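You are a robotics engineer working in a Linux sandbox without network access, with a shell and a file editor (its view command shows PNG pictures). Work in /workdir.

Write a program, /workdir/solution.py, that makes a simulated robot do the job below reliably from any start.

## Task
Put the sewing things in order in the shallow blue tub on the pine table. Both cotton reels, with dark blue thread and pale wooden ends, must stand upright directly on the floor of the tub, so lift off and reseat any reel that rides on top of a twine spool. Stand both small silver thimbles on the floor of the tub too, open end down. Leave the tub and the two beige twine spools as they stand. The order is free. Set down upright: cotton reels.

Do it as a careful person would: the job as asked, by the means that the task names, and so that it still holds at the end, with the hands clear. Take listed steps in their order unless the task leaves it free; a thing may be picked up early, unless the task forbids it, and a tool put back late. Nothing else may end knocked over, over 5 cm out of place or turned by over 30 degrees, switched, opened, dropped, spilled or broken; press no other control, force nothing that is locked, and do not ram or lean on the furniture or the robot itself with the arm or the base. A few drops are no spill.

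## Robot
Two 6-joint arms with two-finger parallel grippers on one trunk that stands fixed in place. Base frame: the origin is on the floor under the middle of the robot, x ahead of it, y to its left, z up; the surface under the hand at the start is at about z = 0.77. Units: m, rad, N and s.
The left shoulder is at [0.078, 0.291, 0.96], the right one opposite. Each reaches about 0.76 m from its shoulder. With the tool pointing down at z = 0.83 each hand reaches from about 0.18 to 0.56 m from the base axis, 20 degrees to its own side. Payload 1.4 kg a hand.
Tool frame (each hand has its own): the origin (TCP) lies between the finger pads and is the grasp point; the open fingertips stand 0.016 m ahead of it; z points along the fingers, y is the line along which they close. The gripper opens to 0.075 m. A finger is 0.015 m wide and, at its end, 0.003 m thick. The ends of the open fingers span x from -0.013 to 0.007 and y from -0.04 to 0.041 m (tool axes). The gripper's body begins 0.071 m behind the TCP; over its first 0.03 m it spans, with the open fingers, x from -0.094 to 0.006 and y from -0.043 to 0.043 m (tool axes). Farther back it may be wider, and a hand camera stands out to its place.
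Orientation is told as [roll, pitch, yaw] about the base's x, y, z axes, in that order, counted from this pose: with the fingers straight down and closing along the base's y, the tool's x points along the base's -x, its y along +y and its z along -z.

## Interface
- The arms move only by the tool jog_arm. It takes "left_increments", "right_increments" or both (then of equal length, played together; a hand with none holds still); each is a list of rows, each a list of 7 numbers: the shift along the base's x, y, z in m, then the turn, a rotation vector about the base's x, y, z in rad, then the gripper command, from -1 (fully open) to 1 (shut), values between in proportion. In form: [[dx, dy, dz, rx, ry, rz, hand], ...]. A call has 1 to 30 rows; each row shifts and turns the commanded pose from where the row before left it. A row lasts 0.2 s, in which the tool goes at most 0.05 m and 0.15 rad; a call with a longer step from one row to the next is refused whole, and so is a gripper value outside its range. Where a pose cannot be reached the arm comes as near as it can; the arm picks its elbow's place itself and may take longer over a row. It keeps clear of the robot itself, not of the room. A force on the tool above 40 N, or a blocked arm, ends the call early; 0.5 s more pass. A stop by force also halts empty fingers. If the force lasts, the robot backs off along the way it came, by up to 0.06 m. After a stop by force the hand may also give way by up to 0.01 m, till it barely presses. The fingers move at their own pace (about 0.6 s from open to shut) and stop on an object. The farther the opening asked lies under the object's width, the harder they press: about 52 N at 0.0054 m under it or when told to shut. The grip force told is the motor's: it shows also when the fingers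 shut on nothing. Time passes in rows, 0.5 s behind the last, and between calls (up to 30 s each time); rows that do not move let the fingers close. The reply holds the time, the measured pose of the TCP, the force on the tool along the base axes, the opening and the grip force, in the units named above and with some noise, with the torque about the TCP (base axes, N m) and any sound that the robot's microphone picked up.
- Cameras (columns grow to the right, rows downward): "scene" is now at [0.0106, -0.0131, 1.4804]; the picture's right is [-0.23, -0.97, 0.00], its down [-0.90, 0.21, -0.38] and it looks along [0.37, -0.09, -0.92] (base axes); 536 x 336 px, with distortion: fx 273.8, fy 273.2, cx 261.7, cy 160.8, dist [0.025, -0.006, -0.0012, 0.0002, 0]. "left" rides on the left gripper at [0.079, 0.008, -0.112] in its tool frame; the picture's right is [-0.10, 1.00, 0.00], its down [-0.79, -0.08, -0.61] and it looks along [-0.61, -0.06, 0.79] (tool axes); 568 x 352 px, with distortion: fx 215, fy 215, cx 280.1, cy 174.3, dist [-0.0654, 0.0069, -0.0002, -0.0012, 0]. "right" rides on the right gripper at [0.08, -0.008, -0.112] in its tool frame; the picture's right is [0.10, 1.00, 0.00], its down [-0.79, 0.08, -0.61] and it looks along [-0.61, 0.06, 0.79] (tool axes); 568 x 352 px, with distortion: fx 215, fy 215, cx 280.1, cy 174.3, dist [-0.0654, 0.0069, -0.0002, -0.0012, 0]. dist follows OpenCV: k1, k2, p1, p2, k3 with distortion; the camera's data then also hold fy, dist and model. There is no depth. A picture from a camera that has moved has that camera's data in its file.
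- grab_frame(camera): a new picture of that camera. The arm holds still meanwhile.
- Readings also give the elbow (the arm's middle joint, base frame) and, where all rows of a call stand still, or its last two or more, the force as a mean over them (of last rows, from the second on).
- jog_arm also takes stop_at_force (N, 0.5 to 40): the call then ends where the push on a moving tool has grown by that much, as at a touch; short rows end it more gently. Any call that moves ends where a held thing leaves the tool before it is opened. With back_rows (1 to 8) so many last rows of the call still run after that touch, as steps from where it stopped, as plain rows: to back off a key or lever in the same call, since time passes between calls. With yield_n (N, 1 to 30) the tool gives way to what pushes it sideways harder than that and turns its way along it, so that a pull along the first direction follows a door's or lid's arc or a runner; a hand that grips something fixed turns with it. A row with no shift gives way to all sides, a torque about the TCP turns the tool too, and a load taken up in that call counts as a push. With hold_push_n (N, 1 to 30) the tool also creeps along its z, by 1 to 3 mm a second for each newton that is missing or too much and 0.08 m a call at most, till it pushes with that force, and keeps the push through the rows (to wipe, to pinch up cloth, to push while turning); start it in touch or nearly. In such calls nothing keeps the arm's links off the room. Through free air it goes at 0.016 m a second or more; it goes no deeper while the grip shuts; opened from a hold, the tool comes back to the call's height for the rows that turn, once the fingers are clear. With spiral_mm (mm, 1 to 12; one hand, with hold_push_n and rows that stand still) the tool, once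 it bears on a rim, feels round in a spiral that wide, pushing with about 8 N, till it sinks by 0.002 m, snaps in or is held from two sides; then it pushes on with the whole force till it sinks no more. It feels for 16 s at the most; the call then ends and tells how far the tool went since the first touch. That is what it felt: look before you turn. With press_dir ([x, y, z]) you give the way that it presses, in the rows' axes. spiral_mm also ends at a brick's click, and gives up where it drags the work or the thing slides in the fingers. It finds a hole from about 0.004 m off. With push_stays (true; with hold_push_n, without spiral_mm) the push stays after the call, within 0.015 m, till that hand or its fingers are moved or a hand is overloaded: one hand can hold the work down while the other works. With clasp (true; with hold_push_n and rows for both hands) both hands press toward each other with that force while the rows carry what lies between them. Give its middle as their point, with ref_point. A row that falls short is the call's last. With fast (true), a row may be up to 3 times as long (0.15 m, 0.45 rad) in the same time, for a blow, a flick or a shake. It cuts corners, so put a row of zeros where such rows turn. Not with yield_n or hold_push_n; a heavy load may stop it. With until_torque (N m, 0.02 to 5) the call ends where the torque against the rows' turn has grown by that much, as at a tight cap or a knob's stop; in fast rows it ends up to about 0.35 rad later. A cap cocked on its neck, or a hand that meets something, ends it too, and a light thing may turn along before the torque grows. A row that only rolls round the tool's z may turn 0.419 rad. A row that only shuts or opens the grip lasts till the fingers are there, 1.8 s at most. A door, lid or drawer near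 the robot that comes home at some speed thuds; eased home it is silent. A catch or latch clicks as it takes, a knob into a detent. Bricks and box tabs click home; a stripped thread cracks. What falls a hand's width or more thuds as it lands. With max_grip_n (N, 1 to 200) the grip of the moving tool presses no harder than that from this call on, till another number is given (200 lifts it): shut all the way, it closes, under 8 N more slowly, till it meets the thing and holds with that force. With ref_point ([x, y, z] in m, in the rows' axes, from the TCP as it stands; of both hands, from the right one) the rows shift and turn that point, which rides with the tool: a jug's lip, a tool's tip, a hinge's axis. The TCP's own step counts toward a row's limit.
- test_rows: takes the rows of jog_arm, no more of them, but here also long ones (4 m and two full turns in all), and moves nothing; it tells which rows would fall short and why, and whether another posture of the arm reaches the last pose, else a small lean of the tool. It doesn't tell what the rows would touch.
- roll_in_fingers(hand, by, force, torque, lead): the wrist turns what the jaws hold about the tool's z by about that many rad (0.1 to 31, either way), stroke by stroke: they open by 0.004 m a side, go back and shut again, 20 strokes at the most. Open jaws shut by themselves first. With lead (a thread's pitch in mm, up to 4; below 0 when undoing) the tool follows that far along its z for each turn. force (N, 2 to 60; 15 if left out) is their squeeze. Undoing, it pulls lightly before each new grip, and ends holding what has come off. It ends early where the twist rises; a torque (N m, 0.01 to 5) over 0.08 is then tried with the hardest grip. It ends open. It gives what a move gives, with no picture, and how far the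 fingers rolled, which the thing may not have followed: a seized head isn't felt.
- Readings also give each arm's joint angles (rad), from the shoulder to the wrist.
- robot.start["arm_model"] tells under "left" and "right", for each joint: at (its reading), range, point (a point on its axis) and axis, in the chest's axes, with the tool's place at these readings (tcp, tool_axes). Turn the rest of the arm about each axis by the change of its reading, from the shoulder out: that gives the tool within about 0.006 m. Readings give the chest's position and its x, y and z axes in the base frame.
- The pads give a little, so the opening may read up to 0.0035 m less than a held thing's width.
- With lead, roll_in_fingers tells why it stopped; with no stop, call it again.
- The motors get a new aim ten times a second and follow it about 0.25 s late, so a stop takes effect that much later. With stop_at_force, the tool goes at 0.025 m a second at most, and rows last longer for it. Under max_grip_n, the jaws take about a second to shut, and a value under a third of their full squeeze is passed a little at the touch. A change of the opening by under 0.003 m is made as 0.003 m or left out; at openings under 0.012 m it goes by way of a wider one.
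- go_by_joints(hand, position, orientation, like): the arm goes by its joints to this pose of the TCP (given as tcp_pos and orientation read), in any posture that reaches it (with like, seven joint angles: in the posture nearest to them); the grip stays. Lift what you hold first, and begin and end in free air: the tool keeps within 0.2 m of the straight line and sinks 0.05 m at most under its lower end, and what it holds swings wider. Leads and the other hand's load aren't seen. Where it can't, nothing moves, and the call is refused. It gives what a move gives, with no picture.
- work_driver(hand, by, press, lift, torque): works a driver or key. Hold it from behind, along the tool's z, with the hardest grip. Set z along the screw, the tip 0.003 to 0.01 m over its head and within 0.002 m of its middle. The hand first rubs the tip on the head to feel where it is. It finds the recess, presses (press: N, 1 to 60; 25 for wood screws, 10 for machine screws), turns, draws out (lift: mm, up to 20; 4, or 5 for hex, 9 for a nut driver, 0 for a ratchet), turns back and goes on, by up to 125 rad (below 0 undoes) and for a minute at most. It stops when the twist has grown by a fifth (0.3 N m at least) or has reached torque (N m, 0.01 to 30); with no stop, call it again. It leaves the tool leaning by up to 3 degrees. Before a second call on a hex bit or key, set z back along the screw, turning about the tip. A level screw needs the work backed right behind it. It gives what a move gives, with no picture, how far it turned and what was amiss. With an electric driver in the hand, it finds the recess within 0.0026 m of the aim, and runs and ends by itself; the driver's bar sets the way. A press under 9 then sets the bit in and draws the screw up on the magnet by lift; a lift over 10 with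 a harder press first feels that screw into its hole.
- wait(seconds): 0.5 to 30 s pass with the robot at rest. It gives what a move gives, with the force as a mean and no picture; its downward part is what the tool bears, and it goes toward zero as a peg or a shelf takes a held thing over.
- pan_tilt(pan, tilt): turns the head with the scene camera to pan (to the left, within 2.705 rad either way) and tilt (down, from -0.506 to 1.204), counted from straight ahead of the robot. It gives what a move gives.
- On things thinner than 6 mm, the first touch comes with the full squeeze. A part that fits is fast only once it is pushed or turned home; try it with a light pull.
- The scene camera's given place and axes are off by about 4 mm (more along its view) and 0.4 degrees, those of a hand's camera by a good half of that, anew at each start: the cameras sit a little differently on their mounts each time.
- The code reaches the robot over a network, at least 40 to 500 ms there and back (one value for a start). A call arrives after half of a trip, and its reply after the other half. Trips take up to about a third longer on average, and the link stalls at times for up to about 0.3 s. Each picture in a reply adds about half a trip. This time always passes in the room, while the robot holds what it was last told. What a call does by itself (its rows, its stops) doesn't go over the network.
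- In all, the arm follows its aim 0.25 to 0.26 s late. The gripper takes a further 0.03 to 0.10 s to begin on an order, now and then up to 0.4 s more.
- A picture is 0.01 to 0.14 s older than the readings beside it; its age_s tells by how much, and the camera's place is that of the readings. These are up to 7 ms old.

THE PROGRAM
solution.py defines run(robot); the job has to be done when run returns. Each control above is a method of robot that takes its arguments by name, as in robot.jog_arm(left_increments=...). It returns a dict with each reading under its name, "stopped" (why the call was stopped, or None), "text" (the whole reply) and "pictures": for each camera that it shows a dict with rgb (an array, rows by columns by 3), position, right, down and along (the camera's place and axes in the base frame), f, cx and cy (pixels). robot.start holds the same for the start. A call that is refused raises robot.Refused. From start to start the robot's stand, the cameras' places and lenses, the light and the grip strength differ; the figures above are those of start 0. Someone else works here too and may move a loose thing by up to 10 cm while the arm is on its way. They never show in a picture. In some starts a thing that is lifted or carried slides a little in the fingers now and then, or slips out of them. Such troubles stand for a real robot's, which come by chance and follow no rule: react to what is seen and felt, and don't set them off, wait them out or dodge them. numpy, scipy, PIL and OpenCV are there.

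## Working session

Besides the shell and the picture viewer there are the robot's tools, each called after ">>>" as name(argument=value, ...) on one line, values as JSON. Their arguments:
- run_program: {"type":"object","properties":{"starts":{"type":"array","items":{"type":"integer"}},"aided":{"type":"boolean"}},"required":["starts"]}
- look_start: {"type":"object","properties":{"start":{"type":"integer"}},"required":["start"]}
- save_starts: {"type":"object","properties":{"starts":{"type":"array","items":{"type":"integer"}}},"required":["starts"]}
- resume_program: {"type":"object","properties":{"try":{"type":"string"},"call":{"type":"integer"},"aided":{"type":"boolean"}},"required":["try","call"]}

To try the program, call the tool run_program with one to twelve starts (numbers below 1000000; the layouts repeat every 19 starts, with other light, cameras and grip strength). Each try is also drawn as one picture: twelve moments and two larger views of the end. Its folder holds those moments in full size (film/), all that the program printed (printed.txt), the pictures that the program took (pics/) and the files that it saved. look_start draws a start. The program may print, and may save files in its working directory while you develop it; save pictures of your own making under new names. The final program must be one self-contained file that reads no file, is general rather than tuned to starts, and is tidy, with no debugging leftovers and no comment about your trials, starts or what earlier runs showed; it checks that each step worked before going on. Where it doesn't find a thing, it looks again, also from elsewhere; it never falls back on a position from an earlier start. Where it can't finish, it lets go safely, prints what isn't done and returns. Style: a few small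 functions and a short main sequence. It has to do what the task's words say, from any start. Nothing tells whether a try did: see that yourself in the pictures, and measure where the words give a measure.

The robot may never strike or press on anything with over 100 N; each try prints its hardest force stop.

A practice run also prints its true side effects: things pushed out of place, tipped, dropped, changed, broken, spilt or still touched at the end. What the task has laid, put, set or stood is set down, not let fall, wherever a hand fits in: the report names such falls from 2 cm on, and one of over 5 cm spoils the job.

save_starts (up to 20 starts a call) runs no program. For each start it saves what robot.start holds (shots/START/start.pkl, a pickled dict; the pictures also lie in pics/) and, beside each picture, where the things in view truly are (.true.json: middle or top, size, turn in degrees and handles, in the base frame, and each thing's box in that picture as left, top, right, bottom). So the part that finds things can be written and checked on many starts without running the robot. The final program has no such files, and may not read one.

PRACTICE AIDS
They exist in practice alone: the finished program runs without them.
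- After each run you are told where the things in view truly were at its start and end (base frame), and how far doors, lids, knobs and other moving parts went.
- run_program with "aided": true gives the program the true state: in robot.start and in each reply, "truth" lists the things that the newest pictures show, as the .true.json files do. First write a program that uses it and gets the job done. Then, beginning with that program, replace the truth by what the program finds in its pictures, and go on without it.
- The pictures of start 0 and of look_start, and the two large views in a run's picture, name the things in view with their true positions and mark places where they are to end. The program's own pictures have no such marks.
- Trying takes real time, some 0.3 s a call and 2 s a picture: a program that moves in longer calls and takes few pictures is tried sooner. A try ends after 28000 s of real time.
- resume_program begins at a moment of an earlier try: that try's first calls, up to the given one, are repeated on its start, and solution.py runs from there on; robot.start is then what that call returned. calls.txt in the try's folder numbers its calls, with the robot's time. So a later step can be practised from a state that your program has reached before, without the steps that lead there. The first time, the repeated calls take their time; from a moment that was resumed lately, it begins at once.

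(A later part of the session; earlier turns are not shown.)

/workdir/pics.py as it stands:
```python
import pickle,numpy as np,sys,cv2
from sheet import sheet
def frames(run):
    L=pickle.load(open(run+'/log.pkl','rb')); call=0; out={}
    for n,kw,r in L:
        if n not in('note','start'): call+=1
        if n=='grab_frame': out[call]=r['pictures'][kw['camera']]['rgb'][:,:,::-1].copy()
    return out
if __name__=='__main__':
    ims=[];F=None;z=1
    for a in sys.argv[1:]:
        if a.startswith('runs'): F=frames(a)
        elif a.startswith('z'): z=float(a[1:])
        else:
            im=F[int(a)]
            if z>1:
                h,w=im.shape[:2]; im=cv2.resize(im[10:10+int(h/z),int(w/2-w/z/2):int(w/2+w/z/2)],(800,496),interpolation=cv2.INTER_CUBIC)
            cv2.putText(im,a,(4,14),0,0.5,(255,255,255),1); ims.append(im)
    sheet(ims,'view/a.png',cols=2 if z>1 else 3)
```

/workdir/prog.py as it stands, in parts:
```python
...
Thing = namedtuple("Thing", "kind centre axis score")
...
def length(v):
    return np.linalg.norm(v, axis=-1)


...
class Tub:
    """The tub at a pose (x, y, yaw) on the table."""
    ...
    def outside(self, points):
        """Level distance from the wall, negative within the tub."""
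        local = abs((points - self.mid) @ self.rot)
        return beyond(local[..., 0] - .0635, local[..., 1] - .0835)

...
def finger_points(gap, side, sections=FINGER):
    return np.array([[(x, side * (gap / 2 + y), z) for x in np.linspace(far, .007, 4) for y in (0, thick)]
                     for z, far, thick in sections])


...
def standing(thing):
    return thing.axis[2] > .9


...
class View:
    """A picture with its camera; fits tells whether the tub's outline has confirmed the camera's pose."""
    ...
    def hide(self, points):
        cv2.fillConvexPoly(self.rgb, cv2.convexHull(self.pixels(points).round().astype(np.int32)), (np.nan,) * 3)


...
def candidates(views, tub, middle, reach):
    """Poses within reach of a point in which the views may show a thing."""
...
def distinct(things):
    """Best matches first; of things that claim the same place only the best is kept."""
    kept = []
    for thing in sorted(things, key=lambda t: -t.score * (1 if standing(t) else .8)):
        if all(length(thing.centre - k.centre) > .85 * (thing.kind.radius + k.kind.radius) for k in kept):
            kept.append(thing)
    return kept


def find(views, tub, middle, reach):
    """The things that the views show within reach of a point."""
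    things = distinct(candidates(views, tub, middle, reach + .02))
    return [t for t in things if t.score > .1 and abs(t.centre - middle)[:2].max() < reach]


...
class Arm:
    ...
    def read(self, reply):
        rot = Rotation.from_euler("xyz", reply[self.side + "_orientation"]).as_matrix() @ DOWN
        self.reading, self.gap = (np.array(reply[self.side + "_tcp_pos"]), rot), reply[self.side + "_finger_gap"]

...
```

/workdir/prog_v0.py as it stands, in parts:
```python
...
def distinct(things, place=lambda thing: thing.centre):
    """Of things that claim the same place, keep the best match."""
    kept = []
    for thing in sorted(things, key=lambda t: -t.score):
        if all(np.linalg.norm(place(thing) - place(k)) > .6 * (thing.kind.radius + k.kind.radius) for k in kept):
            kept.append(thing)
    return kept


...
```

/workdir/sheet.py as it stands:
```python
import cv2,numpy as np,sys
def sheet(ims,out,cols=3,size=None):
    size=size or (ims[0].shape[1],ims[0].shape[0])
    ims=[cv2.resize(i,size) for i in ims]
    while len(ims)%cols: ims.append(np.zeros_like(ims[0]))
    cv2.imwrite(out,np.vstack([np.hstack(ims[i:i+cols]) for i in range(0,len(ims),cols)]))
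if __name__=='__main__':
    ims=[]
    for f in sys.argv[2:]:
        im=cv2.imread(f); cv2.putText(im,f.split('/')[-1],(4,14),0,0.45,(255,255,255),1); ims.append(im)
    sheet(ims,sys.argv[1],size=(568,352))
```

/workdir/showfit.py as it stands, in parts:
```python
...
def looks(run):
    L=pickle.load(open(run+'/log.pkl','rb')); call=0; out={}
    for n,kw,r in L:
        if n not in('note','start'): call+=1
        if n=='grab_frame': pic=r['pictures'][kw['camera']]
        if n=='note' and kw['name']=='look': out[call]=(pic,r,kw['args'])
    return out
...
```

>>> run_program(starts=[100,101,102,104,119,120], aided=true)

```text
start 100: the program ran to its end; ended at 489 s after 268 calls; force stops 0; side effects: thimble tipped; cotton reel was let fall 4 cm into its place; picture: runs/022_start100/film.png
truly, at the start (base frame, m): cotton reel middle [0.368, -0.062, 0.826], turned 90.0 degrees; tablet tub top [0.4, -0.01, 0.774], turned 90.0 degrees; cotton reel middle [0.32, -0.17, 0.786], turned 90.0 degrees; thimble middle [0.34, 0.15, 0.781], turned 90.0 degrees; thimble middle [0.44, 0.15, 0.781], turned 90.0 degrees; twine spool middle [0.368, -0.062, 0.792], turned 90.0 degrees; tablet tub middle [0.4, -0.01, 0.785], turned 90.0 degrees; twine spool middle [0.432, -0.062, 0.792], turned 90.0 degrees
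truly, at the end (base frame, m): cotton reel middle [0.371, -0.011, 0.79], turned 60.0 degrees; tablet tub top [0.4, -0.01, 0.774], turned 90.0 degrees; cotton reel middle [0.422, 0.005, 0.79], turned 89.0 degrees; thimble middle [0.424, 0.035, 0.782], turned -1.0 degrees; thimble middle [0.373, 0.038, 0.785], turned 100.0 degrees; twine spool middle [0.368, -0.062, 0.792], turned 90.0 degrees; twine spool middle [0.432, -0.062, 0.792], turned 90.0 degrees; tablet tub middle [0.4, -0.01, 0.785], turned 90.0 degrees
Trying again: the cotton reel is not seen where it was
practice drop cotton reel 0.98
Trying again: the cotton reel slipped out
practice drop thimble 0.12
Trying again: the thimble slipped out
Done.

start 101: the program ran to its end; ended at 653 s after 305 calls; force stops 0; side effects: cotton reel tipped; thimble was dropped, not set down; thimble was let fall 5 cm into its place; picture: runs/022_start101/film.png
truly, at the start (base frame, m): cotton reel middle [0.468, -0.062, 0.826], turned 90.0 degrees; tablet tub top [0.5, -0.01, 0.774], turned 90.0 degrees; cotton reel middle [0.42, -0.17, 0.786], turned 90.0 degrees; thimble middle [0.44, 0.15, 0.781], turned 90.0 degrees; thimble middle [0.54, 0.15, 0.781], turned 90.0 degrees; twine spool middle [0.468, -0.062, 0.792], turned 90.0 degrees; tablet tub middle [0.5, -0.01, 0.785], turned 90.0 degrees; twine spool middle [0.532, -0.062, 0.792], turned 90.0 degrees
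truly, at the end (base frame, m): cotton reel middle [0.521, -0.011, 0.79], turned 56.0 degrees; tablet tub top [0.5, -0.01, 0.774], turned 90.0 degrees; cotton reel middle [0.47, -0.008, 0.79], turned 80.0 degrees; thimble middle [0.529, 0.039, 0.785], turned 120.0 degrees; thimble middle [0.487, 0.051, 0.785], turned 89.0 degrees; twine spool middle [0.467, -0.062, 0.792], turned 89.0 degrees; twine spool middle [0.532, -0.062, 0.792], turned 90.0 degrees
practice drop cotton reel 0.18
Trying again: the cotton reel slipped out
practice drop thimble 0.95
Trying again: the thimble slipped out
Done.

start 102: the program ran to its end; ended at 688 s after 385 calls; force stops 0; side effects: cotton reel tipped; picture: runs/022_start102/film.png
truly, at the start (base frame, m): cotton reel middle [0.418, -0.062, 0.826], turned 90.0 degrees; tablet tub top [0.45, -0.01, 0.774], turned 90.0 degrees; cotton reel middle [0.37, -0.17, 0.786], turned 90.0 degrees; thimble middle [0.39, 0.15, 0.781], turned 90.0 degrees; thimble middle [0.49, 0.15, 0.781], turned 90.0 degrees; tablet tub middle [0.45, -0.01, 0.785], turned 90.0 degrees; twine spool middle [0.418, -0.062, 0.792], turned 90.0 degrees; twine spool middle [0.482, -0.062, 0.792], turned 90.0 degrees
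truly, at the end (base frame, m): cotton reel middle [0.423, 0.003, 0.79], turned 91.0 degrees; tablet tub top [0.45, -0.01, 0.774], turned 90.0 degrees; cotton reel middle [0.434, 0.038, 0.79], turned 73.0 degrees; thimble middle [0.479, -0.01, 0.785], turned 50.0 degrees; thimble middle [0.48, 0.041, 0.785], turned 90.0 degrees; twine spool middle [0.418, -0.062, 0.792], turned 90.0 degrees; twine spool middle [0.482, -0.062, 0.792], turned 90.0 degrees; tablet tub middle [0.45, -0.01, 0.785], turned 90.0 degrees
practice drop cotton reel 0.15
Trying again: the cotton reel slipped out
practice drop cotton reel 0.03
Trying again: the cotton reel slipped out
Done.

start 104: the program ran to its end; ended at 925 s after 482 calls; force stops 0; side effects: thimble tipped; cotton reel was dropped, not set down; cotton reel was let fall 5 cm into its place; picture: runs/022_start104/film.png
truly, at the start (base frame, m): cotton reel middle [0.368, -0.062, 0.826], turned 90.0 degrees; tablet tub top [0.4, -0.01, 0.774], turned 90.0 degrees; cotton reel middle [0.32, -0.17, 0.786], turned 90.0 degrees; thimble middle [0.34, 0.15, 0.781], turned 90.0 degrees; thimble middle [0.44, 0.15, 0.781], turned 90.0 degrees; twine spool middle [0.368, -0.062, 0.792], turned 90.0 degrees; twine spool middle [0.432, -0.062, 0.792], turned 90.0 degrees; tablet tub middle [0.4, -0.01, 0.785], turned 90.0 degrees
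truly, at the end (base frame, m): cotton reel middle [0.371, -0.01, 0.79], turned 100.0 degrees; tablet tub top [0.4, -0.01, 0.774], turned 90.0 degrees; cotton reel middle [0.433, -0.002, 0.79], turned 90.0 degrees; thimble middle [0.43, 0.036, 0.782], turned 24.0 degrees; thimble middle [0.374, 0.039, 0.785], turned 90.0 degrees; twine spool middle [0.368, -0.062, 0.792], turned 90.0 degrees; twine spool middle [0.432, -0.062, 0.792], turned 90.0 degrees; tablet tub middle [0.4, -0.01, 0.785], turned 90.0 degrees
practice drop cotton reel 0.97
Trying again: the cotton reel slipped out
Trying again: the thimble is not seen where it was
practice drop thimble 0.49
Trying again: the thimble slipped out
Not done: 1 thimble(s) not seen upright on the tub's floor

start 119: the program ran to its end; ended at 995 s after 523 calls; force stops 0; side effects: none; picture: runs/022_start119/film.png
truly, at the start (base frame, m): cotton reel middle [0.368, -0.062, 0.826], turned 90.0 degrees; tablet tub top [0.4, -0.01, 0.774], turned 90.0 degrees; cotton reel middle [0.32, -0.17, 0.786], turned 90.0 degrees; thimble middle [0.34, 0.15, 0.781], turned 90.0 degrees; thimble middle [0.44, 0.15, 0.781], turned 90.0 degrees; twine spool middle [0.368, -0.062, 0.792], turned 90.0 degrees; twine spool middle [0.432, -0.062, 0.792], turned 90.0 degrees; tablet tub middle [0.4, -0.01, 0.785], turned 90.0 degrees
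truly, at the end (base frame, m): cotton reel middle [0.377, -0.001, 0.79], turned -172.0 degrees; tablet tub top [0.4, -0.01, 0.774], turned 90.0 degrees; cotton reel middle [0.429, -0.008, 0.79], turned 59.0 degrees; thimble middle [0.371, 0.043, 0.785], turned 46.0 degrees; thimble middle [0.43, 0.04, 0.785], turned 90.0 degrees; twine spool middle [0.368, -0.062, 0.792], turned 90.0 degrees; twine spool middle [0.432, -0.062, 0.792], turned 90.0 degrees; tablet tub middle [0.4, -0.01, 0.785], turned 90.0 degrees
practice drop cotton reel 0.4
Trying again: the cotton reel slipped out
Trying again: the cotton reel is not seen where it was
practice drop thimble 0.74
Trying again: the thimble slipped out
Done.

start 120: the program ran to its end; ended at 399 s after 196 calls; force stops 0; side effects: cotton reel was let fall 4 cm into its place; picture: runs/022_start120/film.png
truly, at the start (base frame, m): cotton reel middle [0.468, -0.062, 0.826], turned 90.0 degrees; tablet tub top [0.5, -0.01, 0.774], turned 90.0 degrees; cotton reel middle [0.42, -0.17, 0.786], turned 90.0 degrees; thimble middle [0.44, 0.15, 0.781], turned 90.0 degrees; thimble middle [0.54, 0.15, 0.781], turned 90.0 degrees; twine spool middle [0.468, -0.062, 0.792], turned 90.0 degrees; twine spool middle [0.532, -0.062, 0.792], turned 90.0 degrees; tablet tub middle [0.5, -0.01, 0.785], turned 90.0 degrees
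truly, at the end (base frame, m): cotton reel middle [0.483, -0.016, 0.79], turned 92.0 degrees; tablet tub top [0.5, -0.01, 0.774], turned 90.0 degrees; cotton reel middle [0.53, -0.009, 0.79], turned 100.0 degrees; thimble middle [0.528, 0.04, 0.785], turned 110.0 degrees; thimble middle [0.473, 0.041, 0.785], turned 89.0 degrees; twine spool middle [0.468, -0.062, 0.792], turned 90.0 degrees; twine spool middle [0.532, -0.062, 0.792], turned 90.0 degrees
practice drop cotton reel 0.87
Trying again: the cotton reel slipped out
Done.
```

```bash
cd /workdir && python3 story.py runs/022_start100 | grep -v "hold" | cut -c1-220
```

```text
4 == ROUND tub off (7,1,0)
4 spots ['(316,-170)', '(445,154)', '(343,154)']
13 find 3.5s ++++ spoo up 0.36 (1,0,0) | reel up 0.25 (0,-1,0)
19 find 0.6s +++ reel up 0.27 (0,-3,0)
26 find 0.6s +++ thim up 0.30 (-2,1,0)
32 find 0.6s +++ thim up 0.30 (-1,1,0)
32 grip 1.8s reel up 0.25 (0,-1,0) ('right', 'h25 l14', np.float64(0.0597))
36   refine fit reel up 0.36 (0,0,0)
36   refine fit reel up 0.36 (0,0,0)
38   refine NOFIT reel up 0.35 (-1,0,0)
38   refine NOFIT reel up 0.35 (-1,0,0)
41   refine NOFIT reel up 0.35 (0,1,0)
41   refine NOFIT reel up 0.35 (0,1,0)
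42   held (-3,0,9) [-0.257  0.    -0.966]
42 goal ('(372,-10,774)', 'h-5 l14', np.float64(0.0763))
46    TRUTH [('cotton r', '(378,-11,830)', 3)]
48    TRUTH [('cotton r', '(372,-12,810)', 4)]
55    TRUTH [('cotton r', '(371,-11,790)', 0)]
55 == ROUND tub off (7,2,0)
55 spots ['(316,-173)', '(445,154)', '(343,154)']
64 find 3.0s ++++ spoo up 0.36 (0,0,0) | reel up 0.30 (0,0,0) | spoo up 0.28 (1,0,0)
70 find 0.6s +++ reel up 0.25 (0,-3,0)
77 find 0.6s +++ thim up 0.31 (-2,1,0)
83 find 0.5s +++ thim up 0.28 (-1,1,0)
83 grip 1.5s reel up 0.25 (0,-3,0) ('right', 'h15 l14', np.float64(0.0594))
87    TRUTH [('cotton r', '(263,-119,786)', 0)]
87   refine fit reel up 0.00 FALSE(315,-171,786)
87   refine fit reel up 0.00 FALSE(303,-166,786)
91 == ROUND tub off (7,2,0)
91 spots ['(442,154)', '(340,154)', '(259,-119)']
100 find 3.1s ++++ spoo up 0.36 (1,0,0) | reel up 0.30 (1,0,0) | spoo up 0.27 (1,0,0)
106 find 0.6s +++ reel up 0.22 (0,-2,0)
113 find 0.6s +++ thim up 0.30 (-2,1,0)
119 find 0.5s +++ thim up 0.31 (-1,1,0)
119 grip 1.8s reel up 0.22 (0,-2,0) ('right', 'h65 l14', np.float64(0.0589))
123   refine fit reel up 0.36 (0,-2,0)
123   refine fit reel up 0.36 (0,-2,0)
125   refine NOFIT reel up 0.43 (0,-1,0)
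125   refine NOFIT reel up 0.43 (0,-1,0)
128   refine NOFIT reel up 0.43 (0,-1,0)
128   refine NOFIT reel up 0.43 (0,-1,0)
129   held (-2,0,9) [-0.262  0.    -0.965]
129 goal ('(428,-10,774)', 'h5 l14', np.float64(0.0729))
136    TRUTH [('cotton r', '(422,5,790)', 0)]
140 == ROUND tub off (7,2,0)
140 spots ['(442,154)', '(343,154)']
149 find 3.3s ++++ reel up 0.36 (1,0,0) | spoo up 0.36 (1,0,0) | reel up 0.29 (1,0,0) | spoo up 0.28 (1,0,0)
156 find 0.6s +++ thim up 0.31 (-2,1,0)
162 find 0.6s +++ thim up 0.31 (-1,1,0)
162 grip 1.3s thim up 0.31 (-2,1,0) ('left', 'h-14 l9', np.float64(0.0577))
165   refine fit thim up 0.32 (-1,0,0)
165   refine fit thim up 0.32 (-1,0,0)
167   refine NOFIT thim up 0.30 (-1,0,0)
167   refine NOFIT thim up 0.30 (-1,0,0)
170   refine NOFIT thim up 0.30 (-2,-2,0)
170   refine NOFIT thim up 0.30 (-2,-2,0)
171   held (0,0,10) [-0.177 -0.    -0.984]
171 goal ('(372,40,774)', 'h-5 l10', np.float64(0.0754))
175    TRUTH [('thimble', '(378,46,822)', 1)]
177    TRUTH [('thimble', '(372,41,805)', 0)]
184    TRUTH [('thimble', '(373,38,785)', 0)]
184 == ROUND tub off (7,2,0)
184 spots ['(343,154)']
193 find 3.3s ++++ spoo up 0.37 (0,0,0) | reel up 0.36 (1,0,0) | reel up 0.29 (0,0,0) | spoo up 0.27 (1,0,0) | thim up 0.24 (-1,0,0)
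200 find 0.6s +++ thim up 0.28 (-1,2,0)
200 grip 2.1s thim up 0.28 (-1,2,0) ('left', 'h-15 l24', np.float64(0.059))
203   refine fit thim up 0.32 (-3,2,0)
203   refine fit thim up 0.32 (-3,2,0)
205   refine NOFIT thim up 0.32 (-3,2,0)
205   refine NOFIT thim up 0.32 (-3,2,0)
208   refine NOFIT thim up 0.32 (-3,2,0)
208   refine NOFIT thim up 0.32 (-3,2,0)
209   held (-2,0,12) [-0.421 -0.    -0.907]
209 goal ('(428,40,774)', 'h-85 l24', np.float64(0.0737))
216    TRUTH [('thimble', '(454,113,778)', 98)]
220 == ROUND tub off (7,2,0)
220 spots ['(454,115)']
229 find 3.3s ++++ reel up 0.37 (1,0,0) | spoo up 0.36 (1,0,0) | reel up 0.29 (1,0,0) | spoo up 0.27 (1,0,0) | thim up 0.23 (-1,0,0)
236 find 0.8s +++ thim up 0.15 (-3,1,3)
236 grip 1.8s thim up 0.15 (-3,1,3) ('left', 'h-14 l19', np.float64(0.0567))
239   refine fit thim up 0.19 (-4,-1,3)
239   refine fit thim up 0.19 (-4,-1,3)
241   refine NOFIT thim up 0.16 (-5,-2,3)
241   refine NOFIT thim up 0.16 (-5,-2,3)
244   refine NOFIT thim up 0.13 (-9,0,3)
244   refine NOFIT thim up 0.12 FALSE(438,115,781)
245   held (1,0,11) [-0.342 -0.    -0.94 ]
245 goal ('(428,40,774)', 'h-95 l20', np.float64(0.0733))
249    TRUTH [('thimble', '(433,37,815)', 96)]
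251    TRUTH [('thimble', '(427,33,807)', 97)]
258    TRUTH [('thimble', '(424,35,782)', 98)]
258 == ROUND tub off (7,2,0)
258 spots []
267 find 3.5s ++++ spoo up 0.36 (1,0,0) | reel up 0.35 (1,0,0) | reel up 0.30 (0,0,0) | spoo up 0.27 (1,0,0) | thim up 0.23 (-1,0,0) | thim up 0.10 (-3,3,3)
```

```bash
cd /workdir && python3 story.py runs/022_start104 | grep -v "hold" | cut -c1-220 | tail -n +30
```

```text
92   refine NOFIT reel up 0.39 (-1,-1,0)
92   refine NOFIT reel up 0.39 (-1,-1,0)
93   held (-2,0,9) [-0.255 -0.    -0.967]
93 goal ('(428,3,774)', 'h25 l14', np.float64(0.0727))
100    TRUTH [('cotton r', '(433,-2,790)', 0)]
104 == ROUND tub off (1,3,0)
104 spots ['(442,154)', '(343,154)']
113 find 3.0s ++++ reel up 0.33 (0,0,0) | spoo up 0.30 (0,0,0) | spoo up 0.29 (0,0,0) | reel up 0.29 (1,0,0)
120 find 0.6s +++ thim up 0.28 (0,1,0)
126 find 0.6s +++ thim up 0.24 (0,1,0)
126 grip 1.2s thim up 0.28 (0,1,0) ('left', 'h5 l14', np.float64(0.0583))
129   refine fit thim up 0.30 (0,-1,0)
129   refine fit thim up 0.30 (0,-1,0)
131   refine NOFIT thim up 0.30 (-1,-1,0)
131   refine NOFIT thim up 0.30 (-1,-1,0)
134   refine NOFIT thim up 0.32 (-1,-1,0)
134   refine NOFIT thim up 0.32 (-1,-1,0)
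135   held (0,0,12) [-0.259 -0.    -0.966]
135 goal ('(372,40,774)', 'h5 l14', np.float64(0.0758))
139    TRUTH [('thimble', '(377,41,821)', 1)]
141    TRUTH [('thimble', '(374,40,807)', 1)]
148    TRUTH [('thimble', '(374,39,785)', 0)]
148 == ROUND tub off (1,3,0)
148 spots ['(343,154)']
157 find 3.4s ++++ reel up 0.32 (0,0,0) | spoo up 0.32 (0,0,0) | spoo up 0.29 (1,0,0) | reel up 0.28 (1,0,0) | thim up 0.21 (1,0,0)
164 find 0.7s +++ thim up 0.25 (0,1,0)
164 grip 1.6s thim up 0.25 (0,1,0) ('left', 'h-15 l14', np.float64(0.0598))
167    TRUTH [('thimble', '(399,187,781)', 0)]
167   refine fit thim up 0.00 FALSE(338,156,781)
167   refine fit thim up 0.00 FALSE(331,167,781)
171 == ROUND tub off (1,3,0)
171 spots ['(400,190)']
180 find 3.3s ++++ reel up 0.32 (0,0,0) | spoo up 0.31 (1,0,0) | spoo up 0.29 (1,0,0) | reel up 0.27 (1,0,0) | thim up 0.21 (0,-1,0)
187 find 0.8s +++ thim up 0.24 (0,0,0)
187 grip 1.4s thim up 0.24 (0,0,0) ('left', 'h-5 l14', np.float64(0.0591))
190   refine fit thim up 0.28 (0,0,0)
190   refine fit thim up 0.28 (0,0,0)
192   refine NOFIT thim up 0.28 (0,-1,0)
192   refine NOFIT thim up 0.28 (0,-1,0)
195   refine NOFIT thim up 0.29 (-1,-1,0)
195   refine NOFIT thim up 0.29 (-1,-1,0)
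196   held (-1,0,12) [-0.256  0.    -0.967]
196 goal ('(428,40,774)', 'h-75 l14', np.float64(0.0742))
203    TRUTH [('thimble', '(466,112,778)', 98)]
207 == ROUND tub off (1,3,0)
207 spots ['(466,115)']
216 find 3.8s ++++ reel up 0.33 (0,0,0) | spoo up 0.31 (1,0,0) | spoo up 0.29 (1,0,0) | reel up 0.28 (0,0,0) | thim up 0.21 (1,-1,0)
223 find 0.8s +++ thim up 0.15 (0,4,3)
223 grip 1.4s thim up 0.15 (0,4,3) ('left', 'h-14 l19', np.float64(0.0572))
226   refine fit thim up 0.12 (-1,6,3)
226   refine fit thim up 0.12 (-1,6,3)
228   refine NOFIT thim up 0.12 (-5,4,3)
228   refine NOFIT thim up 0.12 (-5,2,3)
231    TRUTH [('thimble', '(466,113,778)', 98)]
231   refine NOFIT thim up 0.12 (-8,0,3)
231   refine NOFIT thim up 0.13 (-7,-1,3)
233   held (-1,0,11) [-0.341 -0.    -0.94 ]
233 goal ('(428,40,774)', 'h-75 l19', np.float64(0.0761))
237    TRUTH [('thimble', '(435,36,818)', 97)]
239    TRUTH [('thimble', '(429,37,802)', 98)]
246    TRUTH [('thimble', '(430,36,782)', 98)]
246 == ROUND tub off (1,3,0)
246 spots []
255 find 3.8s ++++ reel up 0.34 (0,0,0) | spoo up 0.30 (0,0,0) | spoo up 0.28 (1,0,0) | reel up 0.27 (1,0,0) | thim up 0.21 (1,0,0)
258 == ROUND tub off (1,3,0)
258 spots []
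267 find 3.6s ++++ reel up 0.33 (0,0,0) | spoo up 0.31 (0,0,0) | spoo up 0.29 (1,0,0) | reel up 0.28 (0,0,0) | thim up 0.21 (0,-1,0)
270 == ROUND tub off (1,3,0)
270 spots []
279 find 3.6s ++++ reel up 0.32 (0,0,0) | spoo up 0.30 (0,0,0) | reel up 0.28 (1,0,0) | spoo up 0.28 (1,0,0) | thim up 0.21 (1,-1,0)
285 find 1.2s +++ 
291 find 1.1s +++ spoo up 0.27 (1,2,0)
298 find 1.1s +++ reel up 0.33 (1,0,0) | spoo up 0.29 (1,0,0) | thim up 0.20 (0,0,0)
304 find 1.3s +++ 
310 find 1.1s +++ 
317 find 1.2s +++ 
323 find 1.1s +++ spoo up 0.20 (1,2,0)
330 find 1.4s +++ spoo up 0.34 (-1,1,0) | reel up 0.29 (0,0,0) | thim up 0.19 (1,0,0)
336 find 1.4s +++ 
342 find 1.2s +++ 
349 find 0.8s ++ 
355 find 0.8s ++ 
362 find 0.8s ++ 
368 find 0.8s ++ 
374 find 0.7s ++ 
377 == ROUND tub off (1,3,0)
377 spots []
386 find 3.6s ++++ reel up 0.33 (0,0,0) | spoo up 0.32 (0,0,0) | spoo up 0.29 (1,0,0) | reel up 0.29 (1,0,0) | thim up 0.20 (1,0,0)
392 find 0.7s ++ 
398 find 1.1s +++ spoo up 0.27 (0,1,0)
405 find 1.2s +++ reel up 0.33 (1,0,0) | spoo up 0.29 (0,0,0) | thim up 0.21 (0,0,0)
411 find 1.3s +++ 
417 find 1.1s +++ 
424 find 1.2s +++ 
430 find 1.0s +++ spoo up 0.23 (1,2,0)
437 find 1.4s +++ spoo up 0.33 (-1,1,0) | reel up 0.30 (0,0,0)
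443 find 1.4s +++ 
449 find 1.2s +++ 
456 find 0.9s ++ 
462 find 0.8s ++ 
469 find 0.9s ++ 
475 find 0.9s ++ 
481 find 0.9s ++ 
```

```bash
cd /workdir && cat ev2.py; cat mkset2.py; ls -la scenes.pkl
```

```text
"""batch evaluation of find: true scores by class, best false detections"""
import pickle,numpy as np,sys,glob,importlib,warnings,collections,os
os.environ['OMP_NUM_THREADS']=os.environ['OPENBLAS_NUM_THREADS']='1'
from multiprocessing import Pool
import cv2; cv2.setNumThreads(1)
import prog as P, ev
warnings.simplefilter('ignore')
np.set_printoptions(suppress=True,precision=2,linewidth=220)
def one(run):
    G=[g for g in ev.groups(run) if len(g[3])>1]; last=max(g[0] for g in G); res=[]
    keep={1,last} if '009_' not in run and 'rec' not in sys.argv else set(range(99))
    for r,tub,p,ds,truth in G:
        big=np.linalg.norm((p-tub.mid)[:2])<.01
        if r not in keep or (big and len(ds)<3): continue
        ds=[d for d in ds if d['pos'][2]>.865][:4 if big else 3] if '009_' not in run else (ds[:1]+ds[2:4]+ds[5:6] if big else ds[:3])
        if len(ds)<2: continue
        reach=.11 if big else .05
        C=P.distinct(P.candidates([ev.view(d) for d in ds],tub,p,reach+.02)); C=[k for k in C if abs(k.centre-p)[:2].max()<reach]; used=set()
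        for t in truth:
            c=np.array(t['centre'])
            if abs(c-p)[:2].max()>reach+.01: continue
            good=[k for k in C if k.kind.name==t['name'] and ev.pose(k)==ev.tpose(t) and np.linalg.norm(k.centre-c)<.009]
            used|={id(k) for k in good}
            if abs(c-p)[:2].max()>reach-.015 or (not big and tub.outside(c)<0) or (t['name']=='twine spool' and any(np.linalg.norm(np.array(x['centre'])-c-[0,0,.034])<.01 for x in truth)): continue
            res.append(('true',t['name'].split()[-1]+'-'+ev.tpose(t)+('-T' if tub.outside(c)<0 else ''),good[0].score if good else 0,run[5:],r,big))
        res+=[('false',k.kind.name.split()[-1]+'-'+ev.pose(k)+('-T' if tub.outside(k.centre)<0 else ''),k.score,run[5:],r,big,((k.centre-tub.mid)*1000).round(),[d['call'] for d in ds]) for k in C if id(k) not in used and (big or tub.outside(k.centre)>0)]
    return res
if __name__=='__main__':
    runs=sorted(sum([glob.glob(a) for a in sys.argv[1:]],[]))
    with Pool(2) as p: R=sum(p.map(one,runs,1),[])
    pickle.dump(R,open('ev2.pkl','wb'))
    G=collections.defaultdict(list)
    for r in R:
        if r[0]=='true': G[r[1]].append(r)
    for k in sorted(G):
        g=sorted(G[k],key=lambda r:r[2]); print('%-16s n%3d'%(k,len(g)),np.percentile([r[2] for r in g],[0,10,50,100]),[(r[3],r[4]) for r in g[:2]])
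    for r in sorted([r for r in R if r[0]=='false'],key=lambda r:-r[2])[:10]: print('F',r[1],'%.3f'%r[2],*r[3:])
"""every hand picture of the given runs, with fitted camera (in the true tub's frame) and truth"""
import pickle,numpy as np,sys
import prog as P
class Rep:
    def __init__(s,start): s.start=start
    def grab_frame(s,camera): return s.cur
def load(run):
    L=pickle.load(open(run+'/log.pkl','rb')); rob=Rep(L[0][2]); arms={s:P.Arm(rob,s) for s in('left','right')}
    call=0;out=[];rnd=0;known={}
    for n,kw,r in L:
        if n not in('note','start'): call+=1
        if n=='jog_arm': arms['left' if 'left_increments' in kw else 'right'].read(r)
        if n!='grab_frame': continue
        cam=kw['camera']
        for t in r['truth']:
            if 'tub' in t['name']: tub=P.Tub([*(t.get('top') or t['centre'])[:2],np.radians(t['yaw']-90)])
        if cam=='scene': rnd+=1; continue
        rob.cur=r; a=arms[cam]; v=a.look(tub)
        out.append(dict(run=run,call=call,round=rnd,cam=cam,pic=r['pictures'][cam],eye=v.eye,axes=v.axes,fits=v.fits,hidden=np.packbits(np.isnan(v.rgb[...,0])),tub=[*tub.mid[:2],np.arctan2(tub.rot[1,0],tub.rot[0,0])],
            truth=[t for t in r['truth'] if 'centre' in t and t['name'] in('cotton reel','thimble','twine spool')],gap=a.gap,pos=a.pos,rot=a.rot))
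    return out
if __name__=='__main__':
    for run in sys.argv[1:]: pickle.dump(load(run),open(run+'/set.pkl','wb'))
-rw-r--r-- 1 agent agent 115419241 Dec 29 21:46 scenes.pkl
```

```bash
cd /workdir && cat > finds.py <<'EOF'
"""every find() of the given runs: crops of its views round each true thimble / reel"""
import pickle,glob,sys,numpy as np
import prog as P
def load(run):
    L=pickle.load(open(run+'/log.pkl','rb')); call=0; looks=[]; T=[]; top=None; off=np.zeros(3); out=[]
    for n,kw,r in L:
        if n not in('note','start'): call+=1
        if n in('grab_frame','start') and 'truth' in r:
            T=[t for t in r['truth'] if 'centre' in t and t['name'] in('cotton reel','thimble','twine spool')]; tops=[t for t in r['truth'] if 'top' in t and 'tub' in t['name']]
            if tops: top=np.array(tops[0]['top'])
        if n=='grab_frame': pic=r['pictures'][kw['camera']]
        if n!='note': continue
        if kw['name']=='locate_tub' and r:
            tub=np.r_[r['mid'][:2],np.arctan2(r['rot'][1,0],r['rot'][0,0])]; off=r['mid']-top*[1,1,0]
        if kw['name']=='look': looks.append(dict(pic=pic,arm=kw['args'][0],view=r,call=call,T=T))
        if kw['name']=='find':
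            vs=[next(l for l in looks[::-1] if np.allclose(l['view']['eye'],v['eye'])) for v in kw['args'][0]]
            truth={}
            for l in vs:
                for t in l['T']: truth[(t['name'],tuple(t['centre']))]=dict(t,centre=np.array(t['centre'])+off)
            out.append(dict(run=run,call=call,tub=tub,views=vs,middle=kw['args'][2],reach=kw['args'][3],truth=list(truth.values())))
    return out
def view(l,tub):
    v=P.View(l['pic'],tub); v.eye,v.axes=l['view']['eye'],l['view']['axes']; arm=l['arm']
    for side in (1,-1):
        sec=arm['pos']+P.finger_points(arm['gap'],side)@arm['rot'].T
        for pair in zip(sec,sec[1:]): v.hide(np.vstack(pair))
    return v
def tpose(t):
    k=t.get('tilt',0); return 'up' if k<10 else 'inv' if k>170 else 'lie'
if __name__=='__main__':
    cases=[]
    for run in sorted(sum([glob.glob(a) for a in sys.argv[1:]],[])):
        seen=set()
        try: F=load(run)
        except Exception as e: print(run,repr(e)); continue
        for f in F:
            tub=P.Tub(f['tub'])
            for t in f['truth']:
                if t['name']!='thimble' or abs(t['centre']-f['middle'])[:2].max()>f['reach']: continue
                intub=tub.outside(t['centre'])<0
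                if intub!=(f['reach']>.1): continue
                key=(tuple((t['centre']*200).round()),tpose(t),len([x for x in f['truth'] if tub.outside(x['centre'])<0])*intub)
                if key in seen: continue
                seen.add(key); cases.append(dict(f,thing=t,pose=tpose(t),intub=intub))
    pickle.dump(cases,open('thimbles.pkl','wb'))
    import collections; print(collections.Counter((c['pose'],bool(c['intub'])) for c in cases))
EOF
python3 finds.py 'runs/01[6-9]*' 'runs/02*'; ls -la thimbles.pkl
cat > t46.py <<'EOF'
import pickle,sys,os,numpy as np,warnings
os.environ['OMP_NUM_THREADS']=os.environ['OPENBLAS_NUM_THREADS']='1'
import cv2; cv2.setNumThreads(1)
from multiprocessing import Pool
import prog as P, finds
warnings.simplefilter('ignore')
C=pickle.load(open('thimbles.pkl','rb'))
def pose(t): return 'up' if t.axis[2]>.9 else 'inv' if t.axis[2]<-.9 else 'lie'
def one(i):
    c=C[i]; tub=P.Tub(c['tub']); V=[finds.view(l,tub) for l in c['views']]
    K=[k for k in P.candidates(V,tub,c['thing']['centre'],.016) if k.kind is P.THIMBLE and P.length(k.centre-c['thing']['centre'])<.012]
    return {p:max([k for k in K if pose(k)==p],key=lambda k:k.score,default=None) for p in('up','inv','lie')}
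def strip(r): return {p:k and (k.centre,k.axis,k.score) for p,k in r.items()}
def job(i): return strip(one(i))
if __name__=='__main__':
    with Pool(2) as p: R=p.map(job,range(len(C)),4)
    pickle.dump(R,open('thimbles_r.pkl','wb'))
    S=np.array([[r[p][2] if r[p] else 0 for p in('up','inv','lie')] for r in R])
    for it in (False,True):
        m=np.array([c['pose']=='up' and c['intub']==it for c in C])
        print('up',it,m.sum(),'up',np.percentile(S[m,0],[0,2,10,50]).round(2),'lie',np.percentile(S[m,2],[50,90,100]).round(2),'lie/up',np.percentile(S[m,2]/S[m,0],[50,90,98,100]).round(2),'inv/up',np.percentile(S[m,1]/S[m,0],[50,90,98,100]).round(2))
    for i,(c,s,r) in enumerate(zip(C,S,R)):
        if c['pose']!='up': print(i,c['run'][5:],c['call'],c['pose'],'T' if c['intub'] else ' ',s.round(2),'yaw',c['thing']['yaw'],r['lie'] and round(np.degrees(np.arctan2(*r['lie'][1][1::-1]))))
EOF
time python3 t46.py
```

```text
Counter({('up', True): 126, ('up', False): 109, ('lie', False): 14, ('lie', True): 9})
-rw-r--r-- 1 agent agent 438801445 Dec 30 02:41 thimbles.pkl
up False 109 up [0.17 0.2  0.25 0.28] lie [0.16 0.17 0.2 ] lie/up [0.57 0.67 0.81 0.88] inv/up [0.13 0.22 0.38 0.42]
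up True 126 up [0.14 0.15 0.19 0.25] lie [0.07 0.12 0.15] lie/up [0.29 0.52 0.63 0.72] inv/up [0.   0.   0.07 0.16]
17 016_start104 197 lie   [0.15 0.08 0.18] yaw 63.0 129
18 016_start104 228 lie T [0.1  0.04 0.15] yaw 98.0 170
20 016_start104 385 lie T [0.07 0.04 0.15] yaw 104.0 -153
74 019_start100 244 lie T [0.08 0.   0.16] yaw -98.0 81
82 019_start102 222 lie   [0.11 0.05 0.22] yaw 88.0 176
84 019_start102 339 lie   [0.16 0.05 0.22] yaw 110.0 -140
85 019_start102 401 lie   [0.15 0.06 0.25] yaw 118.0 177
86 019_start102 432 lie   [0.15 0.05 0.24] yaw 158.0 -174
87 019_start102 507 lie   [0.13 0.04 0.2 ] yaw -93.0 173
88 019_start102 545 lie   [0.16 0.04 0.26] yaw -81.0 -173
91 019_start104 239 lie   [0.14 0.08 0.21] yaw 83.0 170
94 019_start104 315 lie T [0.05 0.   0.11] yaw 79.0 -179
95 019_start104 367 lie T [0.05 0.   0.17] yaw 93.0 -174
96 019_start104 424 lie   [0.12 0.08 0.24] yaw 88.0 180
102 019_start119 280 lie   [0.13 0.04 0.2 ] yaw 76.0 166
221 022_start100 236 lie   [0.14 0.06 0.18] yaw 74.0 146
222 022_start100 267 lie T [0.1  0.   0.06] yaw -1.0 -92
240 022_start104 223 lie   [0.15 0.11 0.18] yaw 84.0 158
241 022_start104 255 lie T [0.09 0.   0.1 ] yaw 24.0 101
246 022_start119 279 lie T [0.1  0.   0.15] yaw -113.0 -89
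248 022_start119 316 lie   [0.18 0.   0.23] yaw 108.0 -176
249 022_start119 348 lie T [0.07 0.   0.11] yaw -160.0 -91
250 022_start119 385 lie   [0.21 0.   0.23] yaw 100.0 -179
real	0m34.989s
user	1m7.274s
sys	0m0.950s
```

```bash
cd /workdir && rm thimbles.pkl && cat > t47.py <<'EOF'
import pickle,sys,os,glob,numpy as np,warnings
os.environ['OMP_NUM_THREADS']=os.environ['OPENBLAS_NUM_THREADS']='1'
import cv2; cv2.setNumThreads(1)
from multiprocessing import Pool
import prog as P, finds
warnings.simplefilter('ignore')
def job(run):
    out=[];seen=set()
    for f in finds.load(run):
        key=(tuple(sorted(tuple((t['centre']*200).round()) for t in f['truth'] if abs(t['centre']-f['middle'])[:2].max()<f['reach'])),tuple((f['middle']*20).round()))
        if key in seen: continue
        seen.add(key)
        tub=P.Tub(f['tub']); V=[finds.view(l,tub) for l in f['views']]
        K=[(k.kind.name,k.centre,k.axis,k.score) for k in P.candidates(V,tub,f['middle'],f['reach']+.02)]
        out.append(dict({k:v for k,v in f.items() if k!='views'},cands=K,calls=[l['call'] for l in f['views']]))
    return out
if __name__=='__main__':
    with Pool(2) as p: R=sum(p.map(job,sorted(sum([glob.glob(a) for a in sys.argv[1:]],[])),1),[])
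    pickle.dump(R,open('cands.pkl','wb')); print(len(R))
EOF
time python3 t47.py 'runs/01[6-9]*' 'runs/02*'
cat > t48.py <<'EOF'
import pickle,numpy as np,collections,sys
import prog as P, finds
R=pickle.load(open('cands.pkl','rb')); K={k.name:k for k in (P.REEL,P.THIMBLE,P.SPOOL)}
def pose(t): return 'up' if t.axis[2]>.9 else 'inv' if t.axis[2]<-.9 else 'lie'
for fac in (.8,.9,1.):
    miss=[];false=[];n=0
    for f in R:
        tub=P.Tub(f['tub']); kept=[]
        for t in sorted([P.Thing(K[c[0]],*c[1:]) for c in f['cands']],key=lambda t:-t.score*(1 if P.standing(t) else fac)):
            if all(P.length(t.centre-k.centre)>.85*(t.kind.radius+k.kind.radius) for k in kept): kept.append(t)
        big=f['reach']>.1
        kept=[t for t in kept if t.score>.1 and abs(t.centre-f['middle'])[:2].max()<f['reach'] and (big or tub.outside(t.centre)>0)]; used=set()
        for t in f['truth']:
            c=t['centre']; tp=finds.tpose(t)
            if t['name']=='cotton reel' and tp=='inv': tp='up'
            good=[k for k in kept if k.kind.name==t['name'] and pose(k)==tp and P.length(k.centre-c)<.01]; used|={id(k) for k in good}
            if abs(c-f['middle'])[:2].max()>f['reach']-.012 or big!=(tub.outside(c)<0) or t['name']=='twine spool': continue
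            n+=1
            if not good: miss.append('%s:%d %s-%s%s'%(f['run'][5:],f['call'],t['name'][-4:],tp,'T'*big))
        false+=['%s:%d %s-%s%s%.2f'%(f['run'][5:],f['call'],k.kind.name[-4:],pose(k),'T'*int(tub.outside(k.centre)<0),k.score) for k in kept if id(k) not in used]
    print(fac,n,'\n MISS',miss,'\n FALSE',false)
EOF
python3 t48.py
```

```text
463
0.8 692 
 MISS ['016_start104:197 mble-lie', '019_start120:114 reel-upT', '019_start120:187 reel-upT', '019_start120:225 reel-upT', '019_start120:237 reel-upT', '022_start100:236 mble-lie', '022_start100:267 mble-lieT', '022_start104:223 mble-lie', '022_start104:255 mble-lieT', '022_start119:316 mble-lie', '022_start119:385 mble-lie'] 
 FALSE ['016_start101:62 mble-lieT0.11', '016_start103:67 mble-lieT0.14', '016_start104:197 mble-up0.15', '016_start104:197 mble-lie0.12', '018_start110:13 mble-lieT0.18', '019_start100:244 mble-lieT0.11', '019_start101:168 pool-upT0.35', '019_start101:168 pool-upT0.31', '019_start101:174 reel-up0.28', '019_start101:178 reel-up0.27', '019_start101:185 mble-up0.28', '019_start101:191 mble-up0.30', '019_start101:214 reel-up0.27', '019_start102:114 reel-lie0.11', '020_start110:13 mble-lieT0.19', '021_start130:126 mble-lie0.11', '022_start100:236 mble-up0.15', '022_start100:267 mble-upT0.10', '022_start104:223 mble-up0.15', '022_start119:316 mble-up0.18', '022_start119:385 mble-up0.21', '022_start120:157 mble-lieT0.10']
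0.9 692 
 MISS ['019_start120:114 reel-upT', '019_start120:187 reel-upT', '019_start120:225 reel-upT', '019_start120:237 reel-upT', '022_start100:267 mble-lieT', '022_start104:255 mble-lieT'] 
 FALSE ['016_start101:62 mble-lieT0.11', '016_start103:67 mble-lieT0.14', '016_start104:197 mble-lie0.12', '018_start110:13 mble-lieT0.18', '019_start100:244 mble-lieT0.11', '019_start101:168 pool-upT0.35', '019_start101:168 pool-upT0.31', '019_start101:174 reel-up0.28', '019_start101:178 reel-up0.27', '019_start101:185 mble-up0.28', '019_start101:191 mble-up0.30', '019_start101:214 reel-up0.27', '019_start102:114 reel-lie0.11', '020_start110:13 mble-lieT0.19', '021_start130:126 mble-lie0.11', '022_start100:267 mble-upT0.10', '022_start120:157 mble-lieT0.10']
1.0 692 
 MISS ['019_start120:114 reel-upT', '019_start120:187 reel-upT', '019_start120:225 reel-upT', '019_start120:237 reel-upT', '022_start100:267 mble-lieT'] 
 FALSE ['016_start101:62 mble-lieT0.11', '016_start103:67 mble-lieT0.14', '016_start104:197 mble-lie0.12', '018_start110:13 mble-lieT0.18', '019_start100:244 mble-lieT0.11', '019_start101:168 pool-upT0.35', '019_start101:168 pool-upT0.31', '019_start101:174 reel-up0.28', '019_start101:178 reel-up0.27', '019_start101:185 mble-up0.28', '019_start101:191 mble-up0.30', '019_start101:214 reel-up0.27', '019_start102:114 reel-lie0.11', '020_start110:13 mble-lieT0.19', '021_start130:126 mble-lie0.11', '022_start100:267 mble-upT0.10', '022_start120:157 mble-lieT0.10']
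real	8m31.964s
user	16m25.165s
sys	0m9.463s
```

```bash
cd /workdir && python3 - <<'EOF'
s=open('prog.py').read()
old="key=lambda t: -t.score * (1 if standing(t) else .8)):"
assert old in s
s=s.replace(old,"key=lambda t: -t.score):")
open('prog.py','w').write(s)
EOF
python3 - <<'EOF'
import pickle,numpy as np,sys
sys.path.insert(0,'/workdir')
np.set_printoptions(suppress=True,precision=3,linewidth=200)
R=pickle.load(open('/workdir/cands.pkl','rb'))
for f in R:
    if (f['run'][5:],f['call']) in (('019_start120',114),('019_start101',168),('020_start110',13)):
        print(f['run'],f['call'],f['calls'],f['tub'])
        for t in f['truth']: print('  T',t['name'],t['centre'],t.get('tilt'))
        for c in sorted(f['cands'],key=lambda c:-c[3])[:7]: print('  C',c)
EOF
cd /workdir; python3 pics.py z2 runs/019_start120 106 108 111 113
```

```text
runs/019_start101 168 [161, 163, 166, 168] [ 0.504 -0.016  0.002]
  C ('twine spool', array([ 0.537, -0.068,  0.792]), array([0., 0., 1.]), np.float64(0.3526022015467447))
  C ('twine spool', array([ 0.472, -0.069,  0.792]), array([0., 0., 1.]), np.float64(0.31260810863514976))
  C ('cotton reel', array([ 0.425, -0.149,  0.784]), array([0.094, 0.996, 0.   ]), np.float64(0.07822657801911248))
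  C ('cotton reel', array([ 0.424, -0.149,  0.784]), array([-0.035,  0.999,  0.   ]), np.float64(0.074431124163298))
  C ('cotton reel', array([ 0.427, -0.149,  0.784]), array([0.289, 0.957, 0.   ]), np.float64(0.06810359689679046))
  C ('cotton reel', array([ 0.419, -0.149,  0.784]), array([-0.289,  0.957,  0.   ]), np.float64(0.056342139664217195))
runs/019_start120 114 [107, 109, 112, 114] [ 0.504 -0.014  0.007]
  T cotton reel [ 0.476 -0.014  0.79 ] 0
  T cotton reel [ 0.5   -0.075  0.79 ] 0
  T thimble [0.444 0.146 0.781] 0
  T thimble [0.544 0.146 0.781] 0
  T twine spool [ 0.472 -0.066  0.792] 0
  T twine spool [ 0.536 -0.066  0.792] 0
  C ('cotton reel', array([ 0.478, -0.014,  0.79 ]), array([0., 0., 1.]), np.float64(0.3079122134952428))
  C ('twine spool', array([ 0.537, -0.065,  0.792]), array([0., 0., 1.]), np.float64(0.2885065859892535))
  C ('twine spool', array([ 0.473, -0.066,  0.792]), array([0., 0., 1.]), np.float64(0.2508990488354499))
  C ('cotton reel', array([ 0.503, -0.075,  0.79 ]), array([0., 0., 1.]), np.float64(0.057425107306141365))
  C ('twine spool', array([ 0.498, -0.074,  0.792]), array([0., 0., 1.]), np.float64(0.05622689906914857))
  C ('thimble', array([ 0.584, -0.064,  0.778]), array([ 0.479, -0.87 , -0.119]), np.float64(0.03104178829160805))
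runs/020_start110 13 [6, 8, 11, 13] [ 0.449 -0.016  0.001]
  T cotton reel [ 0.417 -0.068  0.826] 0
  T cotton reel [ 0.369 -0.176  0.786] 0
  T thimble [0.389 0.144 0.781] 0
  T thimble [0.489 0.144 0.781] 0
  T twine spool [ 0.417 -0.068  0.792] 0
  T twine spool [ 0.481 -0.068  0.792] 0
  C ('twine spool', array([ 0.482, -0.068,  0.792]), array([0., 0., 1.]), np.float64(0.348160317792523))
  C ('cotton reel', array([ 0.417, -0.068,  0.826]), array([0., 0., 1.]), np.float64(0.27660448333799437))
  C ('thimble', array([ 0.393, -0.079,  0.782]), array([ 0.014, -0.993, -0.119]), np.float64(0.1865827671963947))
  C ('cotton reel', array([ 0.37 , -0.148,  0.784]), array([0.164, 0.986, 0.   ]), np.float64(0.0831085259647466))
  C ('cotton reel', array([ 0.365, -0.148,  0.784]), array([-0.384,  0.924,  0.   ]), np.float64(0.06887764542193864))
  C ('cotton reel', array([ 0.369, -0.146,  0.784]), array([0.025, 1.   , 0.   ]), np.float64(0.05884705731751816))
  C ('cotton reel', array([ 0.421, -0.072,  0.788]), array([-0.543,  0.84 ,  0.   ]), np.float64(0.04258733907592238))Traceback (most recent call last):
  File "/workdir/pics.py", line 15, in <module>
    im=F[int(a)]
       ~^^^^^^^^
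KeyError: 106
```

```bash
cd /workdir && python3 - <<'EOF'
s=open('prog.py').read()
old="""    things = distinct(candidates(views, tub, middle, reach + .02))
    return [t for t in things if t.score > .1 and abs(t.centre - middle)[:2].max() < reach]
"""
new="""    things = distinct(candidates(views, tub, middle, reach + .02))
    return [t for t in things if t.score > (.12 if standing(t) else .1) and abs(t.centre - middle)[:2].max() < reach]
"""
assert old in s
s=s.replace(old,new)
open('prog.py','w').write(s)
EOF
awk 'length>120' prog.py; cp prog.py prog_v5.py; cp prog.py solution.py; python3 -c "import solution"; python3 -m pyflakes solution.py 2>&1 | head; grep -n -i "truth\|open(\|pickle\|start [0-9]\|trial\|debug" solution.py; md5sum solution.py
```

```text
python3.13: No module named pyflakes
c30c7cef93c73184186eb7d50fec64e1  solution.py
```

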